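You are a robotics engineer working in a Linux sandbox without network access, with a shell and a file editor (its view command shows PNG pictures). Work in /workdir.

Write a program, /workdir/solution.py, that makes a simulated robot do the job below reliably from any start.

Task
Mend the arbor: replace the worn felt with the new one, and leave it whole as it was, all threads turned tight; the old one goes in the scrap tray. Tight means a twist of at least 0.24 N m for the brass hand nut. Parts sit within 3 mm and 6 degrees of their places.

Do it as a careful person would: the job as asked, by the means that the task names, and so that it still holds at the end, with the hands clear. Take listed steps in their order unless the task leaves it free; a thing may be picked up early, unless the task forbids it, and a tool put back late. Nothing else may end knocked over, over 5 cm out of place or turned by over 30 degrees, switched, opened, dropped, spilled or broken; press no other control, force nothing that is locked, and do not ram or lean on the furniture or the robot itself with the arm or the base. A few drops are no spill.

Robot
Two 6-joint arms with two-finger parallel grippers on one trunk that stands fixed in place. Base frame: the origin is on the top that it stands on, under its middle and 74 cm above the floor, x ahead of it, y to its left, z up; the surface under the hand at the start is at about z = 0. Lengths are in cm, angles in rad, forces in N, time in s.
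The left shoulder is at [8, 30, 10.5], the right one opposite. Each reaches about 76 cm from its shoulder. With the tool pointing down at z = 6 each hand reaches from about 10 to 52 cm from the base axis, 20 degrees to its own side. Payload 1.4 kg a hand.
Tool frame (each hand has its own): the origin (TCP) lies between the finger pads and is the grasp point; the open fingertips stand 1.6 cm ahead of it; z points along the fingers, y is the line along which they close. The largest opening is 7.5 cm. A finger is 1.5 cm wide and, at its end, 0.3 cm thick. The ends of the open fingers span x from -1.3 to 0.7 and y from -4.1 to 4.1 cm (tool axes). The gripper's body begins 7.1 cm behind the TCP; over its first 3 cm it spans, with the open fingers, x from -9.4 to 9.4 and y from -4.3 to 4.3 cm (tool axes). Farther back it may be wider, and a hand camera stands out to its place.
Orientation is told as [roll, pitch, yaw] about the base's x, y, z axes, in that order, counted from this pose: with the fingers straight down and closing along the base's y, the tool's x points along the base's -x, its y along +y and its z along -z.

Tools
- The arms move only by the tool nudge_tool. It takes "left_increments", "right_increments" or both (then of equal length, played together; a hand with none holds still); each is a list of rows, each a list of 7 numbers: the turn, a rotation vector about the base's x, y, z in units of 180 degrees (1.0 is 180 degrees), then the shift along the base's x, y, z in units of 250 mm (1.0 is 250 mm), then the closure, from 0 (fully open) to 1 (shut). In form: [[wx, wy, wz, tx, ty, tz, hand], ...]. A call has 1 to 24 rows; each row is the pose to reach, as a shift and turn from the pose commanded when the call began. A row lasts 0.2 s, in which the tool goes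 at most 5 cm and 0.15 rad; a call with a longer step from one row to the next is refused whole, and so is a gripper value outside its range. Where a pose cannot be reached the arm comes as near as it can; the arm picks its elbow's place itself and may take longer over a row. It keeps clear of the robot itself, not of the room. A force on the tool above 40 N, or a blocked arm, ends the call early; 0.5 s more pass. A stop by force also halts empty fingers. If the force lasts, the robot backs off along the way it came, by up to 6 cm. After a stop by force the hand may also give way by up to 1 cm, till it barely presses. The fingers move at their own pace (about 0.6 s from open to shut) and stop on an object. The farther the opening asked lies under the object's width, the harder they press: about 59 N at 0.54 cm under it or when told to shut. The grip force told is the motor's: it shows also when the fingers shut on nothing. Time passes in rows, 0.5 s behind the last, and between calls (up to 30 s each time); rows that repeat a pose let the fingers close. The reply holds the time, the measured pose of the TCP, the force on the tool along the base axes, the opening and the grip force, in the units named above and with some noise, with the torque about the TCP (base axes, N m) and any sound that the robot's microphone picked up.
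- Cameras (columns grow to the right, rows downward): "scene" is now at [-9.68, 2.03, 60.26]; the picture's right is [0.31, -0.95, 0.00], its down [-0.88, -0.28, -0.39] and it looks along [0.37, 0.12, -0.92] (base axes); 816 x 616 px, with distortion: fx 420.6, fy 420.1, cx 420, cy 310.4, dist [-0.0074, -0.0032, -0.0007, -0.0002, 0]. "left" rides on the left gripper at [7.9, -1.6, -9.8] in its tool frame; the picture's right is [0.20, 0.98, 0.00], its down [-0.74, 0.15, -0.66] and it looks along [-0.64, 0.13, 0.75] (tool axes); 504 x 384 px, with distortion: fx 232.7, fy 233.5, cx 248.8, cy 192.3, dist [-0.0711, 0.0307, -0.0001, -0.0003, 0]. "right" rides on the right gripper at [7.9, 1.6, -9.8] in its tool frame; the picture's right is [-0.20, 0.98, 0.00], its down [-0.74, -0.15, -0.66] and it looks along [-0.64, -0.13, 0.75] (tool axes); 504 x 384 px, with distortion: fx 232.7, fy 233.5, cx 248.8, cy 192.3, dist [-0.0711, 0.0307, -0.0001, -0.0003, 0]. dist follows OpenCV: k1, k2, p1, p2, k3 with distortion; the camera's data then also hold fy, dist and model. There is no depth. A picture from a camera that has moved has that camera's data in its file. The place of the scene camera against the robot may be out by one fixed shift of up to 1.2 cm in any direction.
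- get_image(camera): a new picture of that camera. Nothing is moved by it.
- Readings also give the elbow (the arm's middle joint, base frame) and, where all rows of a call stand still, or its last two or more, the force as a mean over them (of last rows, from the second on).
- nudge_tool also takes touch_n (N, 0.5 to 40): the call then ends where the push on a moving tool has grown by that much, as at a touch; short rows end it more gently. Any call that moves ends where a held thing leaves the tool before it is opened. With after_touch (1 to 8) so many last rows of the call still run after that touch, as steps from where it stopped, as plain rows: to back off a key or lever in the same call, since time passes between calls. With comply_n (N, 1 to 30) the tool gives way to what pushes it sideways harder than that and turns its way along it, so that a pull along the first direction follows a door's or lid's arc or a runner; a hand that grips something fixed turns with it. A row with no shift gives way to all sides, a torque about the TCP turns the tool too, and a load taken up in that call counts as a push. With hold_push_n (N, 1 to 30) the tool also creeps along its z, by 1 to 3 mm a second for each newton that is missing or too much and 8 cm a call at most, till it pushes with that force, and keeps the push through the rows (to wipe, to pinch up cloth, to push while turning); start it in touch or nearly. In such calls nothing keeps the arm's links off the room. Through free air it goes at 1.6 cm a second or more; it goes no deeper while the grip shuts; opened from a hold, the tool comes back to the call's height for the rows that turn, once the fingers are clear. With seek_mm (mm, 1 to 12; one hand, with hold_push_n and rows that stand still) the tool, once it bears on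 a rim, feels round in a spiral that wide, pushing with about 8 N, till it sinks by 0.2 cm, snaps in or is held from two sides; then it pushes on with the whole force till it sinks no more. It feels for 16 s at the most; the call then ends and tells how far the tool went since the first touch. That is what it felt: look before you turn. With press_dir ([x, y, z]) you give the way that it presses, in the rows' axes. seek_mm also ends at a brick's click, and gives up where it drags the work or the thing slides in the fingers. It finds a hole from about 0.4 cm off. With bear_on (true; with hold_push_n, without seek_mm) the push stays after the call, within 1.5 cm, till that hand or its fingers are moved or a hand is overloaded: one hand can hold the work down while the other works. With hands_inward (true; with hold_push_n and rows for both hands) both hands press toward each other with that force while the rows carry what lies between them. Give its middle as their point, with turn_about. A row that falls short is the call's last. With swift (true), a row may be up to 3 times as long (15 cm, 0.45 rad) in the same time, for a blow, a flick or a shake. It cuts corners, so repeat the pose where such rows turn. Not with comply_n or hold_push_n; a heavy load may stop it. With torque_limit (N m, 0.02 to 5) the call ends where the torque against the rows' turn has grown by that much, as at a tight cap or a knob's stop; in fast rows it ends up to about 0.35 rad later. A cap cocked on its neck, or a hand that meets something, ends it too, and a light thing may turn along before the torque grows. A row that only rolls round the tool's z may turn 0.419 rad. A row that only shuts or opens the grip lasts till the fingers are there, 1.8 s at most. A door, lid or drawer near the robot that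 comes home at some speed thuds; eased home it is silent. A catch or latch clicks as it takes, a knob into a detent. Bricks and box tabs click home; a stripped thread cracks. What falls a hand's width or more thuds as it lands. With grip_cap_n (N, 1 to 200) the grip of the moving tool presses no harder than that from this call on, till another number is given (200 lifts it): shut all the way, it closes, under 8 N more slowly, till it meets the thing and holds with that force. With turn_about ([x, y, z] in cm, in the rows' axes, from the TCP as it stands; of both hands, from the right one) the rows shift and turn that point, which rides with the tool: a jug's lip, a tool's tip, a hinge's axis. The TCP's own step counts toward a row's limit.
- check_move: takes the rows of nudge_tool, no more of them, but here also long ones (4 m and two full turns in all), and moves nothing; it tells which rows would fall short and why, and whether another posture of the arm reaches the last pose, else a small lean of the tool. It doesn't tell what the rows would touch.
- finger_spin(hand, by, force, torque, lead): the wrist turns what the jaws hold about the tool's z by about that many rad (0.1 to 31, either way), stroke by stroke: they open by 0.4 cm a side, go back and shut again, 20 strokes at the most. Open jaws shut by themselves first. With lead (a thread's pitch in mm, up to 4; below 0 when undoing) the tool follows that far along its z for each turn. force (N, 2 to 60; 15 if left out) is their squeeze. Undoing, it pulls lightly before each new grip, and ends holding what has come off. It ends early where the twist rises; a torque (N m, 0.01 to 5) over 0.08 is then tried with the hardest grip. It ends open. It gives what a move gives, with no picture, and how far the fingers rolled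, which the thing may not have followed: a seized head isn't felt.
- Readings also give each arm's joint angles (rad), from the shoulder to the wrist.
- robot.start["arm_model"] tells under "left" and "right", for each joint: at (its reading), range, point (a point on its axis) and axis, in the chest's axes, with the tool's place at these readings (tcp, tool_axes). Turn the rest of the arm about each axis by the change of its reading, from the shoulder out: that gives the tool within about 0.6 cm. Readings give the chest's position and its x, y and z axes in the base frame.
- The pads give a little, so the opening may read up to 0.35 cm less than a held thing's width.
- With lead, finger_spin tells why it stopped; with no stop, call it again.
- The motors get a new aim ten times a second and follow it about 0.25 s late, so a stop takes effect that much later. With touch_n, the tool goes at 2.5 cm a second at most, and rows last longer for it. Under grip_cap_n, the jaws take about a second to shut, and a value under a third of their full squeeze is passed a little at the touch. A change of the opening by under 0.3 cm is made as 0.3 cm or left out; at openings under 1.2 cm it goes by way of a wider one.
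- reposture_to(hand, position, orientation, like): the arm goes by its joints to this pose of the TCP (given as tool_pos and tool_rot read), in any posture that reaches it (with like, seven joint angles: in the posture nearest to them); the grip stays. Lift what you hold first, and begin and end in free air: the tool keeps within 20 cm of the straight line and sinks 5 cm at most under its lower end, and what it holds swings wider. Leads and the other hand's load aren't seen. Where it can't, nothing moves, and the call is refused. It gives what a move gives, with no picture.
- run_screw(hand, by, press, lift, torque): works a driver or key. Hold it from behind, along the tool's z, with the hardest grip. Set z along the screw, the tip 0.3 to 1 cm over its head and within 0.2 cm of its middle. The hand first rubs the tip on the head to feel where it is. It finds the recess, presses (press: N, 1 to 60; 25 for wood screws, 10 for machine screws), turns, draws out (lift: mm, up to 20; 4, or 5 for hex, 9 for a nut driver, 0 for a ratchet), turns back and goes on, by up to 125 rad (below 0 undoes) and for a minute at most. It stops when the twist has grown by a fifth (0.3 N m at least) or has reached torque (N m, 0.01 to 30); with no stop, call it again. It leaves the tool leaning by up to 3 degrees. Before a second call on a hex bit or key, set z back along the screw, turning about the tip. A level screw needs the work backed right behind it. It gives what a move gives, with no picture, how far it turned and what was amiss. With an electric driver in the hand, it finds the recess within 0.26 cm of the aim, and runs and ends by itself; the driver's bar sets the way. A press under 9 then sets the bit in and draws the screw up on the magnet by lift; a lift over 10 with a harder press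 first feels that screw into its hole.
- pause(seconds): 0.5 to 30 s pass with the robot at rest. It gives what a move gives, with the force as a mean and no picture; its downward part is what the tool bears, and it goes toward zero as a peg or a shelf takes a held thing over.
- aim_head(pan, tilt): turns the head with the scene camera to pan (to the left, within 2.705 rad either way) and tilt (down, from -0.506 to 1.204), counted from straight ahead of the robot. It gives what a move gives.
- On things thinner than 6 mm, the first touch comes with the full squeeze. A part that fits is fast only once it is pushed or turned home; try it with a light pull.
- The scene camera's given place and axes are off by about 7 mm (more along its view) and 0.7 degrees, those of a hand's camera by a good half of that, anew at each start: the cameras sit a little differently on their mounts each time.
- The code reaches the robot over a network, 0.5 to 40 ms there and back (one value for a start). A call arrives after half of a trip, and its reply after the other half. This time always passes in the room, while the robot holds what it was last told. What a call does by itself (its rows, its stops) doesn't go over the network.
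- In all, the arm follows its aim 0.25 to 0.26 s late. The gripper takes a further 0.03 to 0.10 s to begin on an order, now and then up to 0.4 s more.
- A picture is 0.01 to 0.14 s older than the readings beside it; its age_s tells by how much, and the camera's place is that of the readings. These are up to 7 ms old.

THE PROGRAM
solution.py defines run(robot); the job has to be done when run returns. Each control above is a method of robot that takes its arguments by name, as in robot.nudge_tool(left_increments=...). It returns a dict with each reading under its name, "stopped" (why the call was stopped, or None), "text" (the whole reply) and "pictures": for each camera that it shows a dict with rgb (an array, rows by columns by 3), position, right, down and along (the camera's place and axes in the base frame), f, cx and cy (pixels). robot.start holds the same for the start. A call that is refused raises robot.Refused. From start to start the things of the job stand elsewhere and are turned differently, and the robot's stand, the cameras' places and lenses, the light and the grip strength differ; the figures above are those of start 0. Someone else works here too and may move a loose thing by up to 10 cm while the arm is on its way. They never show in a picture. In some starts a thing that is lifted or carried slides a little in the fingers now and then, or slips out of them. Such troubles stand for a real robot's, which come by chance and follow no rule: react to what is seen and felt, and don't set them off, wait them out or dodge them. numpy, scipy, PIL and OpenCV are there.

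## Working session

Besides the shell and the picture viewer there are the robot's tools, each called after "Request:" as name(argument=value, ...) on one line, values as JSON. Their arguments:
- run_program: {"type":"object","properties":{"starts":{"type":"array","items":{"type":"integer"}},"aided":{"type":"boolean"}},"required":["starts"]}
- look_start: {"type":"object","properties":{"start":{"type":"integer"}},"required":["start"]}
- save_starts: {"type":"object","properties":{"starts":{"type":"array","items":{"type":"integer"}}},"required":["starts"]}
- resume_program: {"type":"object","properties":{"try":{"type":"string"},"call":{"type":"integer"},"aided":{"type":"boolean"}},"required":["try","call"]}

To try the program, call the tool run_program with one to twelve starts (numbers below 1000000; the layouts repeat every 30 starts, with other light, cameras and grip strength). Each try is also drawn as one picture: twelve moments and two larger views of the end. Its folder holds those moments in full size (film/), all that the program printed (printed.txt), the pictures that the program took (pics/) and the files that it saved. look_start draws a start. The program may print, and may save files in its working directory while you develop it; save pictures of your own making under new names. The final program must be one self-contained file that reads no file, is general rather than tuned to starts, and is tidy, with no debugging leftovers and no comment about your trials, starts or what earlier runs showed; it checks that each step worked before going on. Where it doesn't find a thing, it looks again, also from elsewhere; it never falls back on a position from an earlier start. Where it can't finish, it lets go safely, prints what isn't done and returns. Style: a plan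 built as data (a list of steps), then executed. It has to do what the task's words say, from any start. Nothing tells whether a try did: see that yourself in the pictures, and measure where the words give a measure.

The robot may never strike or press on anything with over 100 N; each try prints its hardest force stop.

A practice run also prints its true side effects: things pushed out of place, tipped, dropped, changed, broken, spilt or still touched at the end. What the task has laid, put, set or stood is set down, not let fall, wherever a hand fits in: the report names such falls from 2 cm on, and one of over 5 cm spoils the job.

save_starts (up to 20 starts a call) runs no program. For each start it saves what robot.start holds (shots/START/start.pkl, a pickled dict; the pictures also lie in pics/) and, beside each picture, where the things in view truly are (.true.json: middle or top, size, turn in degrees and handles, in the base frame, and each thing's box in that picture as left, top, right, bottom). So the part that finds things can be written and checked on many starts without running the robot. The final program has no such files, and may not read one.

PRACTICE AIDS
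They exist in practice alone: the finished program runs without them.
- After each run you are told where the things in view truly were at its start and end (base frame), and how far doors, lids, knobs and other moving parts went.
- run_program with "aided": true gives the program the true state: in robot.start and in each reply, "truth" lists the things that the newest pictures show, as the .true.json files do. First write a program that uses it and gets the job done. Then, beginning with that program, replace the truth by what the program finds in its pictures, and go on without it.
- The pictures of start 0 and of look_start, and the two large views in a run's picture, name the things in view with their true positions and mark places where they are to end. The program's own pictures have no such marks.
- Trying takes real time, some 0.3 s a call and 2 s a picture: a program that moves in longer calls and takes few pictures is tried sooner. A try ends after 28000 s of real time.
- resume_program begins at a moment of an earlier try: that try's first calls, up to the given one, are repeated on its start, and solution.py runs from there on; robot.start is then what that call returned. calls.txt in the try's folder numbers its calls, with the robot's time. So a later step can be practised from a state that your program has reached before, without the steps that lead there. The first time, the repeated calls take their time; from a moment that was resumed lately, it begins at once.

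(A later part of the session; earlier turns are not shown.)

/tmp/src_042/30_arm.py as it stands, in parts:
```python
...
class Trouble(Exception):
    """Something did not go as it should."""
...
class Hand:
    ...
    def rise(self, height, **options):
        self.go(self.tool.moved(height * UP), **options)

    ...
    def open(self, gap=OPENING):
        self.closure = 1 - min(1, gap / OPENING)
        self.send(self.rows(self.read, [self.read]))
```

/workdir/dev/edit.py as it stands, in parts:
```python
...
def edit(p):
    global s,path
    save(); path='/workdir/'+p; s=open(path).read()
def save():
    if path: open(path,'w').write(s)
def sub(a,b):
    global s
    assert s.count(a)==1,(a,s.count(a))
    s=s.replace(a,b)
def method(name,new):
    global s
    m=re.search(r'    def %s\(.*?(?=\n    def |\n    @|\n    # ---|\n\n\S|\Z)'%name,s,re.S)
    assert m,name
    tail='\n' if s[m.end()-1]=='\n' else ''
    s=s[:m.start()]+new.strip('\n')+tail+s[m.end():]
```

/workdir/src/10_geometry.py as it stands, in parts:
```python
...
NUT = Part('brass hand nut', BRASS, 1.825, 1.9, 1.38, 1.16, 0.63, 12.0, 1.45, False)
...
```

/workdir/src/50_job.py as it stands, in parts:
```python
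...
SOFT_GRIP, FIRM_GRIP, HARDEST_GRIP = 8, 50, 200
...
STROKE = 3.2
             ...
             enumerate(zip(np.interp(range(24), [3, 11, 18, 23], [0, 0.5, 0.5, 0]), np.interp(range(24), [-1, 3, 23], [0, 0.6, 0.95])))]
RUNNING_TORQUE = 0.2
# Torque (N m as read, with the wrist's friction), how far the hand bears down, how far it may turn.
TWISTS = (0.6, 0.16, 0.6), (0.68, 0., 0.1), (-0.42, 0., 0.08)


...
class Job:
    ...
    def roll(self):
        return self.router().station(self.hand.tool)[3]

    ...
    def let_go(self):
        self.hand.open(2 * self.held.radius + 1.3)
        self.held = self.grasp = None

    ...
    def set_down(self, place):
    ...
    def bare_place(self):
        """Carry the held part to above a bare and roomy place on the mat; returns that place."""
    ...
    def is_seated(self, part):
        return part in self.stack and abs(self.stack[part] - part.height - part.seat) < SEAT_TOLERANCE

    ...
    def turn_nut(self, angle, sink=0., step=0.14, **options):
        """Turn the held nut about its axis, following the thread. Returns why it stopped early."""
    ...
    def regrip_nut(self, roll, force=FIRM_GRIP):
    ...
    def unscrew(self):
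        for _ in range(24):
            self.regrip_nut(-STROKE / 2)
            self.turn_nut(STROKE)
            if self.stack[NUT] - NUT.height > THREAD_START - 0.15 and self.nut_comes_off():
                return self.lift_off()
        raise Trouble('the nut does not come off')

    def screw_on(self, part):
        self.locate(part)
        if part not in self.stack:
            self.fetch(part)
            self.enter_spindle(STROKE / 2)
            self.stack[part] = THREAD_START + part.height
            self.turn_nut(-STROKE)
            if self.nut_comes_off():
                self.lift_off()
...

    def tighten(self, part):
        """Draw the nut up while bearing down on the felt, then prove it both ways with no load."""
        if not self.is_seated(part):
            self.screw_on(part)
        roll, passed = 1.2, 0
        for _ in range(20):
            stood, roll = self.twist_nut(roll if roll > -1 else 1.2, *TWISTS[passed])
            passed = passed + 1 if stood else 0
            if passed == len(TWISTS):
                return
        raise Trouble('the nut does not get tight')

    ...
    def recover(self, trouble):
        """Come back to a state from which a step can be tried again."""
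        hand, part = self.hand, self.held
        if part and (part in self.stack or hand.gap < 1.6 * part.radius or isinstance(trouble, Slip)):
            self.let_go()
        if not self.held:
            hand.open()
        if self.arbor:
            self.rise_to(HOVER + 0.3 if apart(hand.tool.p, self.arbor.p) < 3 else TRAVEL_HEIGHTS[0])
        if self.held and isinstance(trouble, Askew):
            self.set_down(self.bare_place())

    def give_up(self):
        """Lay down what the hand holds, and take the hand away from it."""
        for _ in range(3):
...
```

```bash
cd /workdir; cat src/30_arm.py src/40_route.py; cat dev/build.sh dev/wrap.py dev/edit.py
```

```text
# ---------------------------------------------------------------- the left arm

class Trouble(Exception):
    """Something did not go as it should."""


class Slip(Trouble):
    """The part has left the fingers."""


class Askew(Trouble):
    """The part has to be laid down and taken anew."""


class OutOfReach(Trouble):
    """The hand cannot get to a place."""


def damped_solve(matrices, vectors):
    across = matrices.transpose(0, 2, 1)
    return np.linalg.solve(across @ matrices + 0.1 * np.eye(6), across @ vectors[..., None])[..., 0]


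def in_steps(poses, length, angle):
    """The poses, with so many between them that no step shifts or turns by more than this."""
    path = poses[:1]
    for start, end in zip(poses, poses[1:]):
        shift, turn = start.way_to(end)
        count = int(np.ceil(max(np.linalg.norm(shift) / length, np.linalg.norm(turn) / angle, 1e-6)))
        path += [start.moved(shift * k / count, turn * k / count) for k in range(1, count + 1)]
    return path


class Chain:
    """Kinematics of the arm, for many postures at once."""

    def __init__(self, start):
        model = start['arm_model']['left']
        chest = Pose(np.array(start['chest position']), np.array(start['chest axes']).T)
        self.used = np.linalg.norm(model['axis'], axis=1) > 0.5
        self.rest = np.array(model['at'])[self.used]
        self.low, self.high = np.array(model['range'])[self.used].T
        self.points = chest(model['point'])[self.used]
        axes = np.array(model['axis'])[self.used] @ chest.R.T
        self.axes = axes / np.linalg.norm(axes, axis=1, keepdims=True)
        self.tool = chest @ Pose(np.array(model['tcp']), square_up(np.array(model['tool_axes']).T))

    def forward(self, angles):
        """The tool's places and axes, and how they change with each joint."""
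        shift, R = np.zeros((len(angles), 3)), np.tile(np.eye(3), (len(angles), 1, 1))
        points, axes = [], []
        for point, axis, angle in zip(self.points, self.axes, (angles - self.rest).T):
            points.append(R @ point + shift)
            axes.append(R @ axis)
            R = R @ rotation(angle[:, None] * axis)
            shift = points[-1] - R @ point
        places = R @ self.tool.p + shift
        slopes = np.concatenate([np.cross(axes, places - points), axes], 2).transpose(1, 2, 0)
        return places, R @ self.tool.R, slopes

    def misfit(self, angles, places, axes):
        now, now_axes, slopes = self.forward(angles)
        return np.c_[places - now, Rotation.from_matrix(axes @ now_axes.transpose(0, 2, 1)).as_rotvec()], slopes

    def bearing(self, places):
        return heading(places - self.points[0])

    def inverse(self, places, axes, offsets=0., margin=-1.):
        """Joint angles for tool poses that point about downward, and whether they meet them.

        Where a joint comes within the margin of its end, the tool keeps its place and leans.
        """
        bearing, low, high = self.bearing(places), self.low + margin, self.high - margin
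        angles = np.tile(self.rest, (len(places), 1))
        angles[:, 0], angles[:, 5] = -bearing, wrap(heading(-axes[:, :, 0]) - bearing)
        weight = np.repeat([1., 3.], 3)
        for _ in range(30):
            error, slopes = self.misfit(angles + offsets, places, axes)
            slopes *= weight[:, None]
            step = damped_solve(slopes, error * weight)
            free = np.where(step > 0, angles < high, angles > low)
            step = damped_solve(slopes * free[:, None], error * weight)
            angles = np.clip(angles + step / np.maximum(1, np.abs(step).max(1, keepdims=True) / 0.5), low, high)
            if np.abs(step).max() < 1e-5:
                break
        return angles, (np.linalg.norm(error[:, :3], axis=1) < 0.1) & (np.linalg.norm(error[:, 3:], axis=1) < 0.15)


class Hand:
    """The left hand. Its poses are true ones: sightings of the arbor teach it how its readings are off."""
    DOUBT = np.r_[np.radians([1.5, 1.5, 1.5, 2.5, 2.5, 2.5]), 0.4, 0.4, 0.4]
    NOISE = np.repeat([0.08, 0.005], 3)
    DITHER = np.outer([12, 12, -9, -9, 6, 6, -4, -4, 2, 0], [1, 1, -1, 1, 1, 1]) / 1000
    ROWS = 24

    def __init__(self, robot):
        self.robot, self.chain = robot, Chain(robot.start)
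        self.joint_offsets, self.base_offset, self.sightings = np.zeros(6), np.zeros(3), []
        self.take(robot.start)
        self.closure, self.mat = 1 - min(1, self.gap / OPENING), None
        self.told_mount = self.mount = self.read.inverse @ camera_pose(robot.start['pictures']['left'])

    def take(self, reply):
        self.read = Pose(np.array(reply['left_tool_pos']), Rotation.from_euler('xyz', reply['left_tool_rot']).as_matrix() @ TOOL_DOWN)
        self.gap, self.force, self.moment = reply['left_finger_gap'], np.array(reply['left_force']), np.array(reply['left_moment'])

    @property
    def joints(self):
        return self.chain.inverse(self.read.p[None], self.read.R[None])[0]

    @property
    def tool(self):
        return self.tool_at(self.joints)

    def tool_at(self, joints):
        places, axes, _ = self.chain.forward(joints + self.joint_offsets)
        return Pose(places[0] + self.base_offset, axes[0])

    def joints_for(self, places, axes):
        """The joint readings at these poses, and whether they are within reach."""
        return self.chain.inverse(places - self.base_offset, axes, self.joint_offsets, 0.025)

    def nearest(self, pose):
        return self.tool_at(self.joints_for(pose.p[None], pose.R[None])[0])

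    def as_read(self, poses, dither=False):
        """The readings at these poses. A dying shake of the joints at the end frees them of their friction."""
        angles, _ = self.joints_for(np.array([pose.p for pose in poses]), np.array([pose.R for pose in poses]))
        if dither:
            angles = np.vstack([angles, angles[-1] + self.DITHER])
        return [Pose(*pose) for pose in zip(*self.chain.forward(angles)[:2])]

    def learn(self, true_tool):
        """Refit the offsets to all sightings, with this one of where the tool is now."""
        self.sightings.append((self.joints[0], *true_tool))
        angles, places, axes = (np.array(column) for column in zip(*self.sightings))
        trust = 1 / self.NOISE / max(1, len(angles) / 6) ** 0.5
        for _ in range(3):
            offsets = np.r_[self.joint_offsets, self.base_offset]
            error, slopes = self.chain.misfit(angles + self.joint_offsets, places - self.base_offset, axes)
            slopes = np.concatenate([slopes, np.tile(np.eye(6, 3), (len(angles), 1, 1))], 2)
            matrix = np.vstack([*(slopes * trust[:, None]), np.diag(1 / self.DOUBT)])
            offsets += np.linalg.lstsq(matrix, np.r_[(error * trust).ravel(), -offsets / self.DOUBT], rcond=None)[0]
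            self.joint_offsets, self.base_offset = offsets[:6], offsets[6:]

    def picture(self):
        picture = self.robot.get_image(camera='left')['pictures']['left']
        self.read = camera_pose(picture) @ self.told_mount.inverse
        return picture

    def look(self):
        """A new view from the hand, without what the hand itself hides."""
        view = View(self.picture(), self.tool @ self.mount, self.mat)
        cover_hand(view, self.tool, self.gap)
        return view

    def rows(self, origin, readings):
        ways = (origin.way_to(reading) for reading in readings)
        return [[*map(float, turn / np.pi), *map(float, shift / 25), float(self.closure)] for shift, turn in ways]

    def can_follow(self, poses):
        rows = self.rows(self.read, self.as_read(poses[::-1 - len(poses) // self.ROWS][::-1]))
        return 'fall short' not in self.robot.check_move(left_increments=rows)['text']

    def send(self, rows, **options):
        reply = self.robot.nudge_tool(left_increments=rows, **options)
        self.take(reply)
        if 'left the tool' in reply['text']:
            raise Slip('the part slipped out of the fingers')
        return reply['stopped']

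    def follow(self, poses, pace=3., dither=False, **options):
        """Go through the poses in straight lines, at so many cm a row. Returns why it stopped early."""
        path = in_steps([self.tool, *poses], pace, 0.144)
        readings = in_steps([self.read, *self.as_read(path[1:], dither)], 4.8, 0.149)
        for first in range(0, len(readings) - 1, self.ROWS):
            stopped = self.send(self.rows(readings[first], readings[first + 1:first + 1 + self.ROWS]), **options)
            if stopped:
                return stopped
        return None

    def go(self, *poses, **options):
        stopped = self.follow(poses, **options)
        if stopped:
            raise Trouble(f'the arm was stopped ({stopped})')

    def rise(self, height, **options):
        self.go(self.tool.moved(height * UP), **options)

    def shut(self, force):
        self.closure = 1.
        self.send(self.rows(self.read, [self.read]), grip_cap_n=force)

    def open(self, gap=OPENING):
        self.closure = 1 - min(1, gap / OPENING)
        self.send(self.rows(self.read, [self.read]))


# ---------------------------------------------------------------- keeping clear

Solid = namedtuple('Solid', 'pose half rounding')
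WIDE_BERTH = 4.5
SEARCHES = (2.4, 500), (1.8, 1500), (1., 2000)  # margins, with the numbers of waypoints
TRAVEL_HEIGHTS = 7.5, 17.2
ROLL_LIMIT = 1.93
LEVERS = np.array([1, 1, 1, 5, 10])


def post(place, height, radius):
    return Solid(upright([*place[:2], 0]), np.array([0, 0, height]), radius)


def box(pose, middle, half):
    return Solid(pose @ upright(middle), np.array(half, float), 0.)


BEYOND_BENCH = box(upright([0, BENCH[1][1] + 5, 0]), [20, 20, 0], [40, 20, 30])


def distance(solid, points):
    out = np.abs(solid.pose.inverse(points)) - solid.half
    beside = np.linalg.norm(np.maximum(out[..., :2], 0), axis=-1) + np.minimum(out[..., :2].max(-1), 0)
    return np.maximum(beside - solid.rounding, out[..., 2])


def hand_shape(gap):
    """Points on the fingers, the gripper's body and the camera, in the tool frame."""
    points = []
    for z in (1.6, 0.8, 0., -1.2, -2.7, -4., -5.2):
        far = np.interp(z, [-6.4, -2.7, 1.6], [-9.4, -4.4, -0.7])
        thick = np.interp(z, [-5.4, -1.2, 1.6], [2.5, 0.75, 0.3])
        points += [[x, side * (gap / 2 + y), z] for x in np.linspace(far, 0.6, 3) for y in (0, thick) for side in (-1, 1)]
    half = max(5., gap / 2 + 2.6)
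    points += [[x, y, -6.4] for x in np.linspace(-9.4, 0.8, 6) for y in np.linspace(-half, half, 7)]
    points += list(rectangle(5.1, half, -10, 5)[:, :3] - [4.3, 0, 0])
    points += [[8.8 + x, -1.8 + y, -10.8 + z] for x, y, z in product((-6, -4, -2, 0, 1.8), (-1.8, 0, 1.8), (-1.8, 1.8))]
    return np.array(points)


class Router:
    """Ways for the hand among solids. A station is x, y, z, the tool's roll against the arm's bearing, and its lean."""

    def __init__(self, hand, shape, solids):
        self.hand, self.shape, self.solids = hand, shape, solids

    def axes(self, stations):
        return pointing_down(self.hand.chain.bearing(stations[:, :3]) + stations[:, 3], stations[:, 4])

    def poses(self, stations):
        return [Pose(*pose) for pose in zip(stations[:, :3], self.axes(stations))]

    def station(self, pose):
        return np.r_[pose.p, wrap(heading(-pose.R[:, 0]) - self.hand.chain.bearing(pose.p)), np.arcsin(pose.R[2, 0])]

    def reachable(self, stations):
        return self.hand.joints_for(stations[:, :3], self.axes(stations))[1]

    def points(self, stations):
        return stations[:, None, :3] + self.shape @ self.axes(stations).transpose(0, 2, 1)

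    def clearance(self, stations):
        points = self.points(stations)
        return np.min([distance(solid, points).min(1) for solid in self.solids], 0)

    @staticmethod
    def apart(a, b):
        return np.linalg.norm((a - b) * LEVERS, axis=-1)

    def between(self, a, b, step):
        return np.linspace(a, b, 2 + int(self.apart(a, b) / step))[1:]

    def waypoints(self, ends, count):
        low, high = TRAVEL_HEIGHTS
        corners = [*ends[:, :2].min(0) - 9, low, -ROLL_LIMIT, 0], [*ends[:, :2].max(0) + 9, high, ROLL_LIMIT, 0]
        above = [[*end[:2], z, end[3], lean] for end in ends for z in np.linspace(low, high, 7) for lean in {0, end[4].round(1)}]
        beside = [np.r_[point[:3], end[3:]] for end in ends for radius in (3, 6) for point in circle(*end[:3], radius, 10)]
        stations = np.vstack([above, beside, np.linspace(*ends, 8)[1:-1], np.random.default_rng(0).uniform(*corners, (count, 5))])
        stations = stations[self.clearance(stations) > 0]
        return stations[self.reachable(stations)]

    def route(self, goal):
        """Poses along a short and roomy way to the goal, or None."""
        ends = np.array([self.station(self.hand.tool), goal])
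        way = next(filter(None, (self.search(ends, *search) for search in SEARCHES)), None)
        return way and self.poses(np.vstack([self.between(a, b, 3.) for a, b in zip(way, way[1:])]))

    def search(self, ends, margin, count):
        """Stations from one end to the other. Near the ends the way may be as tight as they are."""
        tight = self.clearance(ends) - 0.2

        def crowding(stations):
            room, from_ends = self.clearance(stations), self.apart(stations[:, None], ends)
            needed = np.minimum(margin, (tight + 0.15 * np.maximum(0, from_ends - 6)).min(1))
            return np.where(room < needed, np.inf, 1 + 40 * np.maximum(0, 1 - room / WIDE_BERTH) ** 4)

        def toll(a, b):
            stations = self.between(a, b, 1.)
            weight = crowding(stations).mean()
            if weight < np.inf and np.all(self.reachable(stations) | (self.apart(stations, ends[0]) < 3)):
                return self.apart(a, b) * weight
            return np.inf

        nodes = np.vstack([ends, self.waypoints(ends, count)])
        lengths, weights = self.apart(nodes[:, None], nodes), crowding(nodes)
        cost = np.where(lengths < 15, (1 + lengths + 0.05 * lengths ** 2) * (weights[:, None] + weights), np.inf)
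        way = cheapest_way(cost, lambda a, b: toll(*nodes[[a, b]]) < np.inf)
        return way and straightened(list(nodes[way]), toll)


def cheapest_way(cost, is_clear):
    """The nodes of the cheapest way from node 0 to node 1; a leg is checked only once a way would take it."""
    checked = set()
    for _ in range(200):
        before = dijkstra(cost, indices=1, return_predecessors=True)[1]
        if before[0] < 0:
            break
        way = [0]
        while way[-1] != 1:
            way.append(before[way[-1]])
        legs = set(zip(way, way[1:]))
        blocked = [leg for leg in legs - checked if not is_clear(*leg)]
        if not blocked:
            return way
        checked |= legs
        for a, b in blocked:
            cost[a, b] = cost[b, a] = np.inf
    return None


def straightened(way, toll):
    """The way without the corners that can be cut at no cost."""
    kept = way[:1]
    for corner, after in zip(way[1:], way[2:]):
        if toll(kept[-1], after) > 1.02 * (toll(kept[-1], corner) + toll(corner, after)):
            kept.append(corner)
    return kept + way[-1:]
#!/bin/bash
# build.sh [experiment]: sources (+ experiment) + wrapper -> solution.py ; build.sh final: sources only
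cd /workdir
if [ "$1" = final ]; then cat src/*.py > solution.py; elif [ -n "$1" ]; then cat src/[1-5]*.py dev/$1.py dev/wrap.py > solution.py; else cat src/*.py dev/wrap.py > solution.py; fi
python3 -m py_compile solution.py && wc -l solution.py; rm -rf __pycache__


# ======== development wrapper
import pickle, time, traceback, sys
np.set_printoptions(precision=2, suppress=True, linewidth=200)
LOG, TRACE, TRUTH = [], [], {}
RESUME = None
UNDO = False
DROPS, DROP_RATE = 0, 0.014
def say(*a):
    TRACE.append(' '.join(str(x) for x in a))
class Logged:
    def __init__(s, robot):
        s.robot, s.start, s.Refused = robot, robot.start, robot.Refused
        s.old = pickle.load(open(RESUME[0], 'rb'))[:RESUME[1] + 1] if RESUME else []
        if s.old: s.start = s.old[0][2]
        LOG.append(('start', {}, s.start))
    def maybe_drop(s, kw):
        job, rows = JOBS[0] if JOBS else None, kw['left_increments']
        if 'rng' not in vars(s): s.rng, s.drops = np.random.default_rng(), 0
        if job and job.held and job.held not in job.stack and s.drops < DROPS and rows[-1][6] == 1 and len(rows) > 1 and job.hand.tool.p[2] > 2:
            hits = np.flatnonzero(s.rng.random(len(rows)) < DROP_RATE * (0.3 if np.linalg.norm(rows[-1][3:6]) < 0.08 else 1))
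            if len(hits):
                k = hits[0]; s.drops += 1
                new = [list(r) for r in rows[:k + 3]]
                for r in new[k:]: r[6] = max(0, 1 - (job.hand.gap + 1.2) / 7.5)
                r = s.robot.nudge_tool(left_increments=new)
                r = s.robot.pause(seconds=1.); r['text'] += '\nDROPPED: the held thing left the tool'; r['stopped'] = 'left the tool'
                return r
        return s.robot.nudge_tool(**kw)
    def __getattr__(s, name):
        def call(**kw):
            if len(LOG) < len(s.old):
                assert s.old[len(LOG)][0] == name, (len(LOG), name, s.old[len(LOG)][0]); r = s.old[len(LOG)][2]
            else: r = s.maybe_drop(kw) if name == 'nudge_tool' else getattr(s.robot, name)(**kw)
            LOG.append((name, kw, r))
            for t in r.get('truth', []): TRUTH[t['name']] = t
            if name == 'nudge_tool':
                rows = kw['left_increments']; e = np.array(rows[-1])
                extra = [l for l in r['text'].split('\n') if not l.startswith(('right', 'left_', 'chest', 'head', 't:', 'left joints'))]
                say(' ' * DEPTH[0], '#%d' % (len(LOG) - 1), 't%.0f' % r['t'], 'n%d' % len(rows), 'd', e[3:6] * 25, 'w%.2f' % (e[2] * np.pi), '->', np.array(r['left_tool_pos']), 'yaw%.3f' % r['left_tool_rot'][2], 'F', r['left_force'], 'Mz', r['left_moment'][2], 'gap', r['left_finger_gap'], *extra)
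            elif name == 'get_image':
                tr = [(t['name'][:5], t['centre'], t['tilt']) for t in r.get('truth', []) if t['name'] in ('brass hand nut', 'steel flange', 'worn felt', 'new felt')]
                if tr != LAST[0]: say(' ' * DEPTH[0], '#%d' % (len(LOG) - 1), 'pic', kw['camera'], [t for t in tr if t not in LAST[0]])
                else: say(' ' * DEPTH[0], '#%d' % (len(LOG) - 1), 'pic', kw['camera'])
                LAST[0] = tr
            elif name == 'check_move' and 'short' in r['text']: say(' ' * DEPTH[0], 'check', r['text'][:130])
            return r
        return call
DEPTH, LAST, FITS = [0], [[]], []
def brief(x):
    if isinstance(x, Part): return x.name
    if isinstance(x, Pose): return '%s tilt%s' % (x.p, np.degrees(x.R[:2, 2]).round(1))
    if isinstance(x, (tuple, list)) and len(x) < 5: return '(' + ','.join(brief(y) for y in x) + ')'
    if isinstance(x, np.ndarray): return str(x) if x.size < 7 else 'array'
    if isinstance(x, float): return '%.2f' % x
    return str(x) if isinstance(x, (int, str, bool, np.bool_, type(None))) else '.'
def traced(cls, name, quiet):
    f = getattr(cls, name)
    def g(self, *a, **k):
        if not quiet: say(' ' * DEPTH[0] + name, *map(brief, a))
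        DEPTH[0] += 1; n = len(FITS)
        try: r = f(self, *a, **k)
        except Trouble as e:
            if not getattr(e, 'said', 0): say(' ' * DEPTH[0], 'TROUBLE in', name, e, FITS[n:][-3:]); e.said = 1
            raise
        finally: DEPTH[0] -= 1
        if name == 'check_grasp': say(' ' * DEPTH[0] + ' grasp', brief(self.grasp), FITS[n:][-3:])
        elif name == 'sight_arbor': say(' ' * DEPTH[0] + ' arbor', brief(self.arbor.inverse @ r), FITS[n:][-3:], 'tool', self.hand.tool.p)
        elif name == 'gauge': say(' ' * DEPTH[0] + ' gauge %.2f' % self.stack.get(a[0], -1), max(FITS[n + 1:]), 'of', len(FITS) - n - 1)
        elif r is not None and name != 'steer': say(' ' * DEPTH[0] + name, '=', brief(r))
        return r
    setattr(cls, name, g)
for _n, _f in list(vars(Job).items()):
    if type(_f).__name__ == 'function' and _n not in ('__init__', 'solids', 'router', 'tool_for', 'on_axis', 'cover_known', 'overviews', 'spot_tray', 'confirm', 'in_tray', 'is_seated', 'regauge', 'locate', 'bare_place', 'overview', 'aim_over_spindle', 'cover_held', 'views', 'try_travel', 'rise_to', 'spot', 'check_bench', 'free_places', 'fetch'):
        traced(Job, _n, _n in ('check_grasp', 'sight_arbor', 'steer', 'gauge', 'let_go', 'grip'))
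JOBS = []
_init = Job.__init__
def _noted_init(self, r): _init(self, r); JOBS.append(self)
Job.__init__ = _noted_init
_fit = View.fit
def _logged_fit(self, outline, *a, **k):
    r = _fit(self, outline, *a, **k); FITS.append((round(r.support, 2), r.count)); SHOWN.append((len(LOG) - 1, self, outline, r)) if KEEP else None
    return r
View.fit = _logged_fit; SHOWN, KEEP = [], False
_find_part = find_part
def find_part(*a, **k):
    n = len(FITS); r = _find_part(*a, **k)
    if len(FITS) > n and (r or not k): say(' ' * DEPTH[0] + ' find', a[1].name, r and '%s axis%s' % (middle_of(a[1], r), r.R[:, 2]), sorted(FITS[n:])[::-1][:3], len(FITS) - n)
    return r
_run = run
def run(robot):
    t = time.time()
    try:
        _run(Logged(robot))
        if UNDO and JOBS[0].is_seated(NUT) and NEW_FELT in JOBS[0].stack:
            job = JOBS[0]; say('UNDO TEST'); job.robot.pause(seconds=5); job.regrip_nut(job.roll, HARDEST_GRIP); ms = []; fz = []
            for _ in range(14):
                job.turn_nut(0.02); ms.append(job.hand.moment[2]); fz.append(job.hand.force[2])
                if len(ms) > 3 and ms[-1] > min(ms) + 0.15: break
            print('undo', min(ms), ms[-1], len(ms), 'Fz %.0f' % np.mean(fz[:4]), 'nut', TRUTH.get('brass hand nut', {}).get('yaw'), 'twists', sum(l.lstrip().startswith('twist_nut =') for l in TRACE)); job.let_go(); job.withdraw()
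    except Exception: say(traceback.format_exc()); print(traceback.format_exc()[-200:])
    finally:
        if not KEEP:
            pickle.dump(LOG, open('log.pkl', 'wb')); open('trace.txt', 'w').write('\n'.join(TRACE) + '\n')
        print('calls', len(LOG), 'real', round(time.time() - t), 'cpu', round(time.process_time()), 'troubles', [l.strip()[:90] for l in TRACE if 'TROUBLE' in l][:6])
import re
s=None; path=None
def edit(p):
    global s,path
    save(); path='/workdir/'+p; s=open(path).read()
def save():
    if path: open(path,'w').write(s)
def sub(a,b):
    global s
    assert s.count(a)==1,(a,s.count(a))
    s=s.replace(a,b)
def method(name,new):
    global s
    m=re.search(r'    def %s\(.*?(?=\n    def |\n    @|\n    # ---|\n\n\S|\Z)'%name,s,re.S)
    assert m,name
    tail='\n' if s[m.end()-1]=='\n' else ''
    s=s[:m.start()]+new.strip('\n')+tail+s[m.end():]
```

```bash
cd /workdir; sed -n 296,322p src/50_job.py; cat dev/xs.py dev/x11.py; cat dev/tight.py dev/yaws.py; ls runs | tail -30; sed -n 1,110p src/10_geometry.py
```

```text
    def steer(self, aim, tolerance, tries=4):
        """Look and move until the tool is where aim() wants it."""
        for _ in range(tries):
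            goal = aim()
            shift, turn = self.hand.tool.way_to(goal)
            if np.linalg.norm(shift * [1, 1, 0.6]) < tolerance and np.linalg.norm(turn[:2]) < 0.015:
                break
            self.hand.go(goal, pace=1., dither=True)
            if self.hand.force[2] > 12:
                raise Trouble('the hand has met something')
        return goal

    def rise_to(self, height, pace=1.):
        if self.hand.tool.p[2] < height - 0.3:
            self.hand.rise(height - self.hand.tool.p[2], pace=pace)

    # ------------------------------------------------------------ taking and laying down

    def grip(self, part, depth=None, axis=UP, force=None):
        self.hand.shut(force or (SOFT_GRIP if part.soft else FIRM_GRIP))
        if not 0.8 < self.hand.gap / (2 * part.radius) < 1.04:
            raise Trouble(f'the fingers did not close on the {part.name}')
        self.held, self.grasp = part, grasp_of(part, depth, tilt_in(self.hand.tool.R, axis))

    def let_go(self):
        self.hand.open(2 * self.held.radius + 1.3)
        self.held = self.grasp = None
def ny(job):
    job.hand.picture(); return TRUTH['brass hand nut']['yaw']
def steps(job, torque, n, step=0.02):
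    hand, ms, fz, r0 = job.hand, [], [], job.roll
    for _ in range(n):
        job.turn_nut(-np.sign(torque) * step); ms.append(hand.moment[2]); fz.append(hand.force[2])
        if hand.moment[2] / torque > 1: break
    return 'Fz%.0f d%.2f ' % (np.mean(fz), job.roll - r0) + ' '.join('%d' % round(abs(100 * m)) for m in ms[-9:])
def ny(job):
    job.hand.picture(); return TRUTH['brass hand nut']['yaw']
def steps(job, torque, n, step=0.02):
    hand, ms, fz, r0 = job.hand, [], [], job.roll
    for _ in range(n):
        job.turn_nut(-np.sign(torque) * step); ms.append(hand.moment[2]); fz.append(hand.force[2])
        if hand.moment[2] / torque > 1: break
    return 'Fz%.0f d%.2f ' % (np.mean(fz), job.roll - r0) + ' '.join('%d' % round(abs(100 * m)) for m in ms[-9:])

def act(job, name, torque, load, n=16):
    job.regrip_nut(job.roll if -1 < job.roll < 1.3 else 0.5, HARDEST_GRIP); a = ny(job); z = job.hand.read.p[2]
    if load: job.hand.rise(-load, pace=.3)
    t = steps(job, torque, n) if torque else job.robot.pause(seconds=1) and ''
    b = ny(job); dz = job.hand.read.p[2] - z; job.let_go()
    print('%s %.1f: %d>%d dz%.2f %s' % (name, load, a, b, dz, t))
def run(robot):
    job = Job(robot); job.survey(); job.calibrate(); hand = job.hand
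    job.regrip_nut(-1); job.turn_nut(2.)
    for _ in range(4):
        job.regrip_nut(STROKE / 2)
        if job.turn_nut(-STROKE, 0.9, 0.05, torque_limit=0.25): break
    act(job, 'T', 0.7, 0.9, 40); act(job, 'U', -0.45, -1.2); 
    act(job, 'T', 0.7, 0.9, 40); act(job, 'T', 0.7, -1.2); act(job, 'U', -0.45, -1.2); act(job, 'U', -0.45, 0)
    act(job, 'T', 0.7, -1.2, 30); act(job, 'push', 0, 0.9); act(job, 'U', -0.45, -1.2)
    act(job, 'U', -0.9, 0.9, 30); act(job, 'U', -0.45, -1.2); act(job, 'T', 0.7, -1.2); act(job, 'U', -0.45, 0)
import sys,re,glob
for d in sys.argv[1:]:
    for f in sorted(glob.glob(f'/workdir/runs/{d}*/trace.txt')):
        L=open(f).read().split('\n')
        try: i=next(k for k,l in enumerate(L) if l.lstrip().startswith('twist_nut'))
        except StopIteration: continue
        print('==',f.split('/')[-2]); cur=[]; fz=[]; ys=[]; head=''
        def flush():
            if cur: print('  ',head,'Fz%.0f'%(sum(fz)/len(fz)),'d%.2f'%(ys[-1]-ys[0]),' '.join(cur if len(cur)<13 else cur[:4]+['..']+cur[-7:]))
        for k,l in enumerate(L[i:],i):
            if 'twist_nut' in l and '=' not in l or 'UNDO' in l: 
                flush(); cur=[]; fz=[]; ys=[]; head=' '.join(l.split()[-3:-1])+':'
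            m=re.search(r'yaw(\S+) F \[\S+ \S+ (\S+)\] Mz (\S+) gap (\S+)',l)
            if m and 'turn_nut' in L[k-1]: cur.append('%d'%round(abs(100*float(m.group(3))))); fz.append(float(m.group(2))); ys.append(float(m.group(1)))
        flush()
import pickle,sys,glob,re,numpy as np
# per run: cumulative nut turn (deg) at each look while screwing down, relative flange/felt yaw
for d in sys.argv[1:]:
  for f in sorted(glob.glob(f'/workdir/runs/{d}*/log.pkl')):
    T=open(f.replace('log.pkl','trace.txt')).read().split('\n')
    try: i=next(k for k,l in enumerate(T) if l.lstrip().startswith('twist_nut'))
    except StopIteration: continue
    c0=int(re.search(r'#(\d+)',' '.join(T[i:i+4])).group(1))
    L=pickle.load(open(f,'rb')); out=[]
    for n,kw,r in L[c0:c0+260]:
        o={x['name'][:5]:x for x in r.get('truth',[])}
        if n=='get_image' and 'brass' in o and 'steel' in o:
            s='%d'%o['brass']['yaw']
            if not out or out[-1]!=s: out.append(s)
            last=o
    if out: print(f.split('/')[-2],' '.join(out[:16]),'| tops',[last[k]['foot_top_z'] for k in ('brass','steel','new f') if k in last],'F',last['steel']['yaw'])
040_start22
041_start20
042_start20
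043_start0
043_start1
044_start10
044_start11
044_start12
044_start14
044_start15
044_start16
044_start2
044_start4
044_start5
044_start6
044_start7
044_start9
045_start10
046_start10
046_start11
046_start12
046_start15
046_start16
047_start10
047_start12
047_start16
048_start10
048_start12
048_start15
048_start16
"""Replace the worn felt on the polishing arbor. Lengths in cm, angles in rad, forces in N."""
from collections import namedtuple
from contextlib import suppress
from copy import copy
from functools import cached_property
from itertools import product

import cv2
import numpy as np
from scipy.sparse.csgraph import dijkstra
from scipy.spatial.transform import Rotation

# ---------------------------------------------------------------- shapes

Colour = namedtuple('Colour', 'tint tolerance')  # as View.tint gives it, less the mat's
MAT = Colour((-0.1, 0., 0.), (0.6, 0.07, 0.09))
BRASS = Colour((-0.2, 0.38, -0.58), (1.1, 0.2, 0.28))
STEEL = Colour((0.3, 0.17, 0.125), (1.3, 0.09, 0.09))
SOOT = Colour((-0.95, 0.22, 0.), (0.8, 0.12, 0.12))
CREAM = Colour((0.7, 0.21, -0.01), (0.6, 0.1, 0.11))
PAPER = Colour((0.7, 0.18, 0.06), (0.45, 0.08, 0.08))
ORANGE = Colour((-0.3, 0.93, -0.85), (1.2, 0.38, 0.8))
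BLUE = Colour((-0.2, -0.04, 0.21), (0.6, 0.1, 0.11))

Part = namedtuple('Part', 'name colour radius height wall boss hole seat grip_depth soft')
NUT = Part('brass hand nut', BRASS, 1.825, 1.9, 1.38, 1.16, 0.63, 12.0, 1.45, False)
FLANGE = Part('steel flange', STEEL, 2.135, 1.1, 1.03, 0, 0.625, 10.9, 0.85, False)
WORN_FELT = Part('worn felt', SOOT, 2.91, 2.5, 2.44, 0, 0.64, 8.4, 1.8, True)
NEW_FELT = Part('new felt', CREAM, 2.91, 2.5, 2.44, 0, 0.64, 8.4, 1.8, True)
RIM_BEVEL, HOLE_BEVEL, KNURL = 0.07, 0.11, 0.07

PLATE = np.array([4.5, 5.5, 1.22])
BOLT_X, BOLT_Y, BOLT_RADIUS, BOLT_LOW, BOLT_TOP = 3.3, 4.3, 0.675, 1.39, 1.54
COLLAR_RADIUS, COLLAR_TOP = 2.25, 5.56
SPINDLE_RADIUS, SPINDLE_TOP = 0.58, 13.4
THREAD_PITCH = 0.175
TRAY = np.array([6.5, 6.0, 3.0])
TRAY_FLOOR = 0.4
LEAFLET_HALF_WIDTH, LEAFLET_STRUT_HALF_WIDTH, LEAFLET_LENGTH, LEAFLET_LEAN = 21., 15., 29.7, 0.47
MAST = (4., 5.), (6., 5.), (10.3, 3.7), (60., 2.2)  # heights and radii of the head's mast
SHOULDER = (15.5, 5.5), (20., 2.5)
ARM_FOOT = np.array([0, 7, 5.7]), 4.5  # with the room that the robot keeps round it

OPENING = 7.5
FINGER_REACH = 1.6
FINGER_EDGE = np.array([[-4.39, 0.18, -2.66], [-0.66, -0.04, 1.36], [0.51, 0.01, 1.58],
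                        [0.54, 0.28, 1.60], [0.59, 0.74, -1.19], [0.60, 2.51, -5.43]])
SIDEWAYS, UP = np.eye(3)[1:]
TOOL_DOWN = np.diag([-1., 1., -1.])


class Pose(namedtuple('Pose', 'p R')):
    """A rigid placement: position p and axes R (columns)."""

    def __matmul__(self, other):
        return Pose(self.p + self.R @ other.p, self.R @ other.R)

    def __call__(self, points):
        return np.asarray(points, float) @ self.R.T + self.p

    @property
    def inverse(self):
        return Pose(-self.R.T @ self.p, self.R.T)

    def moved(self, shift, turn=(0, 0, 0), pivot=None):
        pivot = self.p if pivot is None else pivot
        R = rotation(turn)
        return Pose(pivot + R @ (self.p - pivot) + shift, R @ self.R)

    def way_to(self, other):
        return other.p - self.p, Rotation.from_matrix(other.R @ self.R.T).as_rotvec()


def rotation(vector):
    return Rotation.from_rotvec(vector).as_matrix()


def square_up(matrix):
    u, _, vt = np.linalg.svd(matrix)
    return u @ vt


def upright(position, yaw=0.):
    return Pose(np.array(position, float), rotation(yaw * UP))


def pointing_down(yaw, lean=0.):
    """Tool axes for fingers that point down, but for a lean about the line along which they close."""
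    return rotation(np.multiply.outer(yaw, UP)) @ TOOL_DOWN @ rotation(np.multiply.outer(lean, SIDEWAYS))


def tilt_in(axes, direction):
    """How far a direction is tilted, about the tool's y, from pointing back along the fingers."""
    local = direction @ axes
    return np.arctan2(-local[..., 0], -local[..., 2])


def levelled(pose):
    return upright([*pose.p[:2], 0], heading(pose.R[:, 0]))


def heading(vector):
    return np.arctan2(vector[..., 1], vector[..., 0])


def unit(vectors):
    return vectors / (np.linalg.norm(vectors, axis=-1, keepdims=True) + 1e-12)


def wrap(angle):
```

```bash
cd /workdir; for d in runs/048_*; do echo $d; cat $d/printed.txt | cut -c1-150; done; grep -n "TROUBLE\|DROPPED" runs/044_start6/trace.txt | head -20 | cut -c1-200
```

```text
runs/048_start10
T 0.9: 75>75 dz-0.07 Fz7 d-0.02 17 38 52 60 58 93
U -1.2: 75>75 dz0.06 Fz-9 d0.11 7 16 16 8 29 29 45 44 56
T 0.9: 75>75 dz-0.05 Fz7 d-0.07 0 8 21 30 40 49 58 69 81
T -1.2: 75>75 dz0.14 Fz-8 d-0.01 18 35 40 56 74
U -1.2: 75>75 dz0.15 Fz-7 d0.23 26 32 13 10 17 39 36 36 53
U 0.0: 75>75 dz0.06 Fz2 d-0.00 25 33 49
T -1.2: 75>75 dz0.13 Fz-7 d-0.12 22 14 24 29 37 44 51 57 82
push 0.9: 75>75 dz-0.09 
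U -1.2: 75>75 dz0.07 Fz-10 d0.09 7 14 17 18 22 34 39 47
U 0.9: 75>109 dz-0.06 Fz6 d0.59 7 13 7 8 8 9 3 9 6
U -1.2: 109>127 dz0.10 Fz-8 d0.31 6 2 2 3 6 11 4 5 11
T -1.2: 127>110 dz0.07 Fz-9 d-0.30 5 3 7 5 10 4 14 13 10
U 0.0: 110>127 dz0.03 Fz0 d0.30 7 9 6 6 5 8 12 11 5
calls 291 real 374 cpu 9 troubles []
runs/048_start12
T 0.9: 75>75 dz-0.10 Fz6 d-0.02 22 26 52 52 83
U -1.2: 75>75 dz0.10 Fz-5 d0.01 18 33 44 62
T 0.9: 75>75 dz-0.08 Fz6 d-0.07 4 16 22 28 34 48 64 77
T -1.2: 75>75 dz0.11 Fz-8 d-0.02 5 21 42 50 64 75
U -1.2: 75>75 dz0.14 Fz-3 d0.08 0 8 13 17 31 36 41 50
U 0.0: 75>75 dz0.01 Fz-1 d0.01 20 37 52
T -1.2: 75>75 dz0.17 Fz-6 d-0.13 26 14 31 34 44 49 55 62 75
push 0.9: 75>75 dz-0.08 
U -1.2: 75>75 dz0.11 Fz-8 d0.09 21 17 22 20 25 33 40 48
U 0.9: 75>109 dz-0.07 Fz5 d0.59 13 6 7 2 7 15 5 5 12
U -1.2: 109>128 dz0.10 Fz-7 d0.30 5 6 6 7 8 6 7 9 6
T -1.2: 128>112 dz0.12 Fz-6 d-0.30 8 6 9 8 9 7 4 1 5
U 0.0: 112>129 dz0.01 Fz1 d0.31 6 5 7 2 13 4 4 8 9
calls 284 real 359 cpu 9 troubles []
runs/048_start15
T 0.9: 74>74 dz-0.06 Fz6 d-0.02 16 30 43 53 74
U -1.2: 74>74 dz0.12 Fz-7 d0.02 3 26 43 50
T 0.9: 74>74 dz-0.09 Fz7 d-0.07 8 6 33 37 44 52 59 77
T -1.2: 74>74 dz0.09 Fz-4 d-0.01 22 29 57 62 83
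U -1.2: 74>74 dz0.12 Fz-5 d0.19 29 19 22 13 12 18 26 36 52
U 0.0: 74>74 dz0.01 Fz1 d0.00 20 38 60
T -1.2: 74>74 dz0.13 Fz-5 d-0.11 5 14 28 44 44 46 57 67 78
push 0.9: 74>74 dz-0.08 
U -1.2: 74>74 dz0.10 Fz-4 d0.12 2 20 17 19 18 22 28 35 47
U 0.9: 74>109 dz-0.11 Fz5 d0.60 4 6 6 1 8 6 12 7 5
U -1.2: 109>127 dz0.11 Fz-7 d0.31 7 6 6 8 9 5 12 8 10
T -1.2: 127>110 dz0.11 Fz-8 d-0.31 7 4 4 3 8 8 5 14 17
U 0.0: 110>127 dz0.02 Fz1 d0.31 8 8 3 10 10 3 7 9 9
calls 283 real 362 cpu 9 troubles []
runs/048_start16
T 0.9: 75>75 dz-0.10 Fz8 d-0.02 17 37 48 61 71
U -1.2: 75>75 dz0.22 Fz-10 d0.08 4 9 9 11 35 34 43 69
T 0.9: 75>75 dz-0.06 Fz6 d-0.06 1 20 36 40 61 56 66 75
T -1.2: 75>75 dz0.13 Fz-8 d-0.00 17 41 56 71
U -1.2: 75>75 dz0.16 Fz-7 d0.17 29 24 15 10 16 28 36 43 57
U 0.0: 75>75 dz0.05 Fz0 d0.01 21 43 53
T -1.2: 75>75 dz0.15 Fz-3 d-0.13 10 7 13 29 38 47 62 58 72
push 0.9: 75>75 dz-0.11 
U -1.2: 75>75 dz0.14 Fz-7 d0.07 8 8 13 22 23 33 40 56
U 0.9: 75>110 dz-0.05 Fz7 d0.60 6 5 13 10 7 8 11 16 8
U -1.2: 111>129 dz0.17 Fz-7 d0.30 6 5 3 1 9 5 3 4 4
T -1.2: 129>112 dz0.09 Fz-7 d-0.31 2 5 0 6 5 5 2 3 6
U 0.0: 112>129 dz0.02 Fz1 d0.30 13 9 5 5 9 11 8 0 10
calls 281 real 349 cpu 10 troubles []
187:   #107 t208 n14 d [-11.36   5.03  -9.26] w-1.20 -> [15.21  8.47 17.  ] yaw-1.082 F [0.9, -1.6, 0.7] Mz -0.01 gap 5.3 DROPPED: the held thing left the tool
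188:   TROUBLE in come_above the part slipped out of the fingers []
233:    TROUBLE in come_above the hand cannot get down there []
252:    TROUBLE in come_above the hand cannot get down there []
271:    TROUBLE in come_above the hand cannot get down there []
290:    TROUBLE in come_above the hand cannot get down there []
309:    TROUBLE in come_above the hand cannot get down there []
328:    TROUBLE in come_above the hand cannot get down there []
347:    TROUBLE in come_above the hand cannot get down there []
366:    TROUBLE in come_above the hand cannot get down there []
385:    TROUBLE in come_above the hand cannot get down there []
404:    TROUBLE in come_above the hand cannot get down there []
423:    TROUBLE in come_above the hand cannot get down there []
```

```bash
cd /workdir; cp -r src /tmp/src_048; cat > /tmp/e.py <<'EOF'
exec(open('/workdir/dev/edit.py').read())
edit('src/30_arm.py')
sub('''class OutOfReach(Trouble):''','''class Jammed(Trouble):
    """The nut has stopped without locking."""


class OutOfReach(Trouble):''')
edit('src/50_job.py')
sub('''RUNNING_TORQUE = 0.2
# Torque (N m as read, with the wrist's friction), how far the hand bears down, how far it may turn.
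TWISTS = (0.6, 0.16, 0.6), (0.68, 0., 0.1), (-0.42, 0., 0.08)
''','''RUNNING_TORQUE = 0.25
BEARING, PULLING = 0.9, -1.2  # how far under its place the soft arm is sent to load the nut
# The torque (N m as read, with the wrist's friction; below 0 undoing), the load, and how far the fingers may roll.
TWISTS = (0.65, BEARING, 0.7), (-0.42, PULLING, 0.35), (0.6, 0., 0.7)
''')
sub('''        for _ in range(24):
            self.regrip_nut(STROKE / 2)
            last = self.is_seated(part)
            if self.turn_nut(-STROKE, 0.1, 0.05 if last else 0.14, torque_limit=RUNNING_TORQUE) and last:
                return
        raise Trouble('the nut does not run down to its seat')
''','''        for _ in range(24):
            self.regrip_nut(STROKE / 2)
            if not self.is_seated(part):
                self.turn_nut(-STROKE, 0.1, torque_limit=RUNNING_TORQUE)
            elif self.turn_nut(-STROKE, BEARING, 0.05, torque_limit=RUNNING_TORQUE):
                return
        raise Trouble('the nut does not run down to its seat')

    def ease_nut(self):
        """Undo the nut by a turn and run it down anew."""
        for _ in range(2):
            self.regrip_nut(-STROKE / 2)
            self.turn_nut(STROKE, BEARING)
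        self.screw_on(NUT)
''')
method('twist_nut','''
    def twist_nut(self, torque, load, play):
        """Take the nut anew and turn it by small steps until it bears this torque; returns whether it did so within the play."""
        hand = self.hand
        self.regrip_nut(self.roll if -0.9 < self.roll < 1.3 else 0.5, HARDEST_GRIP)
        start = self.roll
        if load:
            hand.rise(-load, pace=0.3)
        for _ in range(45):
            self.turn_nut(-0.02 * np.sign(torque))
            if hand.moment[2] / torque > 1 or abs(self.roll - start) > play:
                break
        stood = hand.moment[2] / torque > 1
        self.let_go()
        return stood
''')
method('tighten','''
    def tighten(self, part):
        """Draw the nut up while bearing down on it, prove under a pull that it does not come undone, and draw it up once more."""
        if not self.is_seated(part):
            self.screw_on(part)
        if not all([self.twist_nut(*twist) for twist in TWISTS]):
            raise Jammed('the nut does not stay tight')
''')
sub('''        if self.held and isinstance(trouble, Askew):
            self.set_down(self.bare_place())
''','''        if self.held and isinstance(trouble, Askew):
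            self.set_down(self.bare_place())
        if isinstance(trouble, Jammed):
            self.ease_nut()
''')
save()
EOF
python3 /tmp/e.py; sed -n 183,252p runs/044_start6/trace.txt | cut -c1-210
```

```text
    #105 pic left [('steel', [19.0, 7.0, 15.4], 0)]
   grasp [-0.23  0.    0.74] tilt[0.2 0. ] [(0.94, 88), (0.95, 88)]
come_over array 0.00 array
 come_above array . array
   #107 t208 n14 d [-11.36   5.03  -9.26] w-1.20 -> [15.21  8.47 17.  ] yaw-1.082 F [0.9, -1.6, 0.7] Mz -0.01 gap 5.3 DROPPED: the held thing left the tool
   TROUBLE in come_above the part slipped out of the fingers []
recover .
   #108 t209 n1 d [0. 0. 0.] w0.00 -> [15.18  8.46 17.  ] yaw-1.080 F [0.3, -0.2, 0.2] Mz -0.04 gap 5.61
  #109 t210 n1 d [0. 0. 0.] w0.00 -> [15.21  8.48 17.  ] yaw-1.084 F [1.5, 1.1, 0.4] Mz -0.04 gap 7.5
 #110 pic left [('steel', [19.0, 7.0, 11.5], 0)]
 find steel flange None [(0.36, 70), (0.34, 79), (0.32, 66)] 26
 #111 pic scene
 find steel flange None [(0.71, 108), (0.58, 99), (0.56, 84)] 113
 #112 t213 n1 d [-0.   -0.   -0.02] w0.00 -> [15.2   8.48 16.99] yaw-1.086 F [-0.4, 0.0, 0.9] Mz 0.01 gap 7.5
 #113 pic left
 find steel flange None [(0.37, 115), (0.33, 83), (0.33, 82)] 26
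 #114 t217 n13 d [ 0.44 -0.05  0.15] w1.50 -> [15.51  8.33 17.39] yaw0.419 F [4.0, -3.4, 3.1] Mz -0.05 gap 7.5
 #115 pic left
 find steel flange None [(0.6, 97), (0.59, 97), (0.51, 98)] 125
 #116 t224 n22 d [-0.45  0.53 -0.36] w-3.00 -> [15.09  8.94 16.95] yaw-2.574 F [1.0, 4.0, -3.3] Mz 0.03 gap 7.5
 #117 pic left
 find steel flange None [(0.72, 101), (0.66, 101), (0.65, 101)] 125
 #118 pic scene
 find steel flange None [(0.64, 103), (0.59, 98), (0.53, 95)] 125
 #119 t230 n13 d [ 3.39 -3.16  0.07] w1.56 -> [18.57  5.82 16.97] yaw-1.010 F [1.0, -3.6, 1.8] Mz 0.05 gap 7.5
 #120 pic left
 find steel flange None [(0.39, 84), (0.38, 115), (0.29, 119)] 26
 #121 t234 n12 d [0.43 0.06 0.21] w1.50 -> [18.91  5.74 17.18] yaw0.489 F [-1.3, -0.3, -0.4] Mz -0.05 gap 7.5
 #122 pic left
 find steel flange None [(0.63, 115), (0.61, 100), (0.61, 84)] 100
 #123 t241 n24 d [ 5.52  4.6  -0.72] w-2.53 -> [24.65 10.38 16.37] yaw-2.039 F [2.9, -2.3, 2.1] Mz 0.01 gap 7.5
 #124 t242 n4 d [-6.   -4.08  0.61] w-0.47 -> [18.69  6.62 17.12] yaw-2.503 F [2.1, -3.5, 3.2] Mz 0.04 gap 7.5
 #125 pic left
 find steel flange [  4.93 -20.94   0.6 ] axis[-0. -0.  1.] [(0.57, 28), (0.55, 33), (0.55, 29)] 101
pick_up steel flange
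  #126 t244 n1 d [0. 0. 0.] w0.00 -> [18.72  6.62 17.1 ] yaw-2.506 F [0.6, -0.1, 0.3] Mz 0.0 gap 5.92
 come_to_pick steel flange
  come_above array . array
    check left hand would fall short: row 16, 17 (row 16: the arm would meet the robot's body; short by 1.0 cm and 0.017 rad; no clear postu
    check left hand would fall short: row 16, 17, 18, 19 (row 16: the arm would meet the other arm; short by 2.3 cm and 0.367 rad; no clear 
    check left hand would fall short: row 18, 19 (row 18: the arm would meet the other arm; short by 1.5 cm and 0.07 rad; no clear posture r
    check left hand would fall short: row 15, 16, 17, 18, 19 (row 15: the arm would meet the other arm; short by 2.0 cm and 0.192 rad; no cl
    check left hand would fall short: row 14, 15 (row 14: the arm would meet the other arm; short by 2.4 cm and 0.087 rad; no clear posture 
    check left hand would fall short: row 14, 15 (row 14: the arm would meet the other arm; short by 0.9 cm and 0.017 rad; no clear posture 
    check left hand would fall short: row 17, 18, 19 (row 17: the arm would meet the robot's body; short by 0.8 cm and 0.035 rad; no clear p
    check left hand would fall short: row 17, 18 (row 17: the arm would meet the other arm; short by 0.6 cm and 0.087 rad; no clear posture 
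    check left hand would fall short: row 18, 19 (row 18: the arm would meet the other arm; short by 2.4 cm and 0.209 rad; no clear posture 
    check left hand would fall short: row 19 (row 19: the arm would meet the robot's body; short by 5.4 cm and 0.035 rad; no clear posture r
    check left hand would fall short: row 16, 17, 18, 19 (row 16: the arm would meet the other arm; short by 2.3 cm and 0.367 rad; no clear 
    check left hand would fall short: row 15, 16 (row 15: the arm would meet the other arm; short by 1.4 cm and 0.052 rad; no clear posture 
    TROUBLE in come_above the hand cannot get down there []
recover .
  #139 t253 n1 d [0. 0. 0.] w0.00 -> [18.67  6.61 17.1 ] yaw-2.504 F [0.8, -0.7, 0.0] Mz 0.02 gap 7.5
pick_up steel flange
  #140 t254 n1 d [0. 0. 0.] w0.00 -> [18.68  6.6  17.1 ] yaw-2.508 F [0.7, -0.5, 0.4] Mz 0.02 gap 6.0
 come_to_pick steel flange
  come_above array . array
    check left hand would fall short: row 17, 18 (row 17: the arm would meet the robot's body; short by 1.3 cm and 0.035 rad; no clear postu
    check left hand would fall short: row 16, 17, 18, 19 (row 16: the arm would meet the other arm; short by 2.3 cm and 0.367 rad; no clear 
    check left hand would fall short: row 18, 19 (row 18: the arm would meet the other arm; short by 1.5 cm and 0.07 rad; no clear posture r
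    check left hand would fall short: row 15, 16, 17, 18, 19 (row 15: the arm would meet the other arm; short by 2.0 cm and 0.192 rad; no cl
    check left hand would fall short: row 14, 15 (row 14: the arm would meet the other arm; short by 2.5 cm and 0.087 rad; no clear posture 
    check left hand would fall short: row 14, 15 (row 14: the arm would meet the other arm; short by 1.0 cm and 0.017 rad; no clear posture 
    check left hand would fall short: row 17, 18, 19 (row 17: the arm would meet the robot's body; short by 0.8 cm and 0.035 rad; no clear p
    check left hand would fall short: row 17, 18 (row 17: the arm would meet the other arm; short by 0.7 cm and 0.105 rad; no clear posture 
    check left hand would fall short: row 18, 19 (row 18: the arm would meet the other arm; short by 2.6 cm and 0.227 rad; no clear posture 
    check left hand would fall short: row 19 (row 19: the arm would meet the robot's body; short by 5.4 cm and 0.035 rad; no clear posture r
    check left hand would fall short: row 16, 17, 18, 19 (row 16: the arm would meet the other arm; short by 2.3 cm and 0.367 rad; no clear 
    check left hand would fall short: row 15, 16 (row 15: the arm would meet the other arm; short by 1.4 cm and 0.052 rad; no clear posture 
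    TROUBLE in come_above the hand cannot get down there []
```

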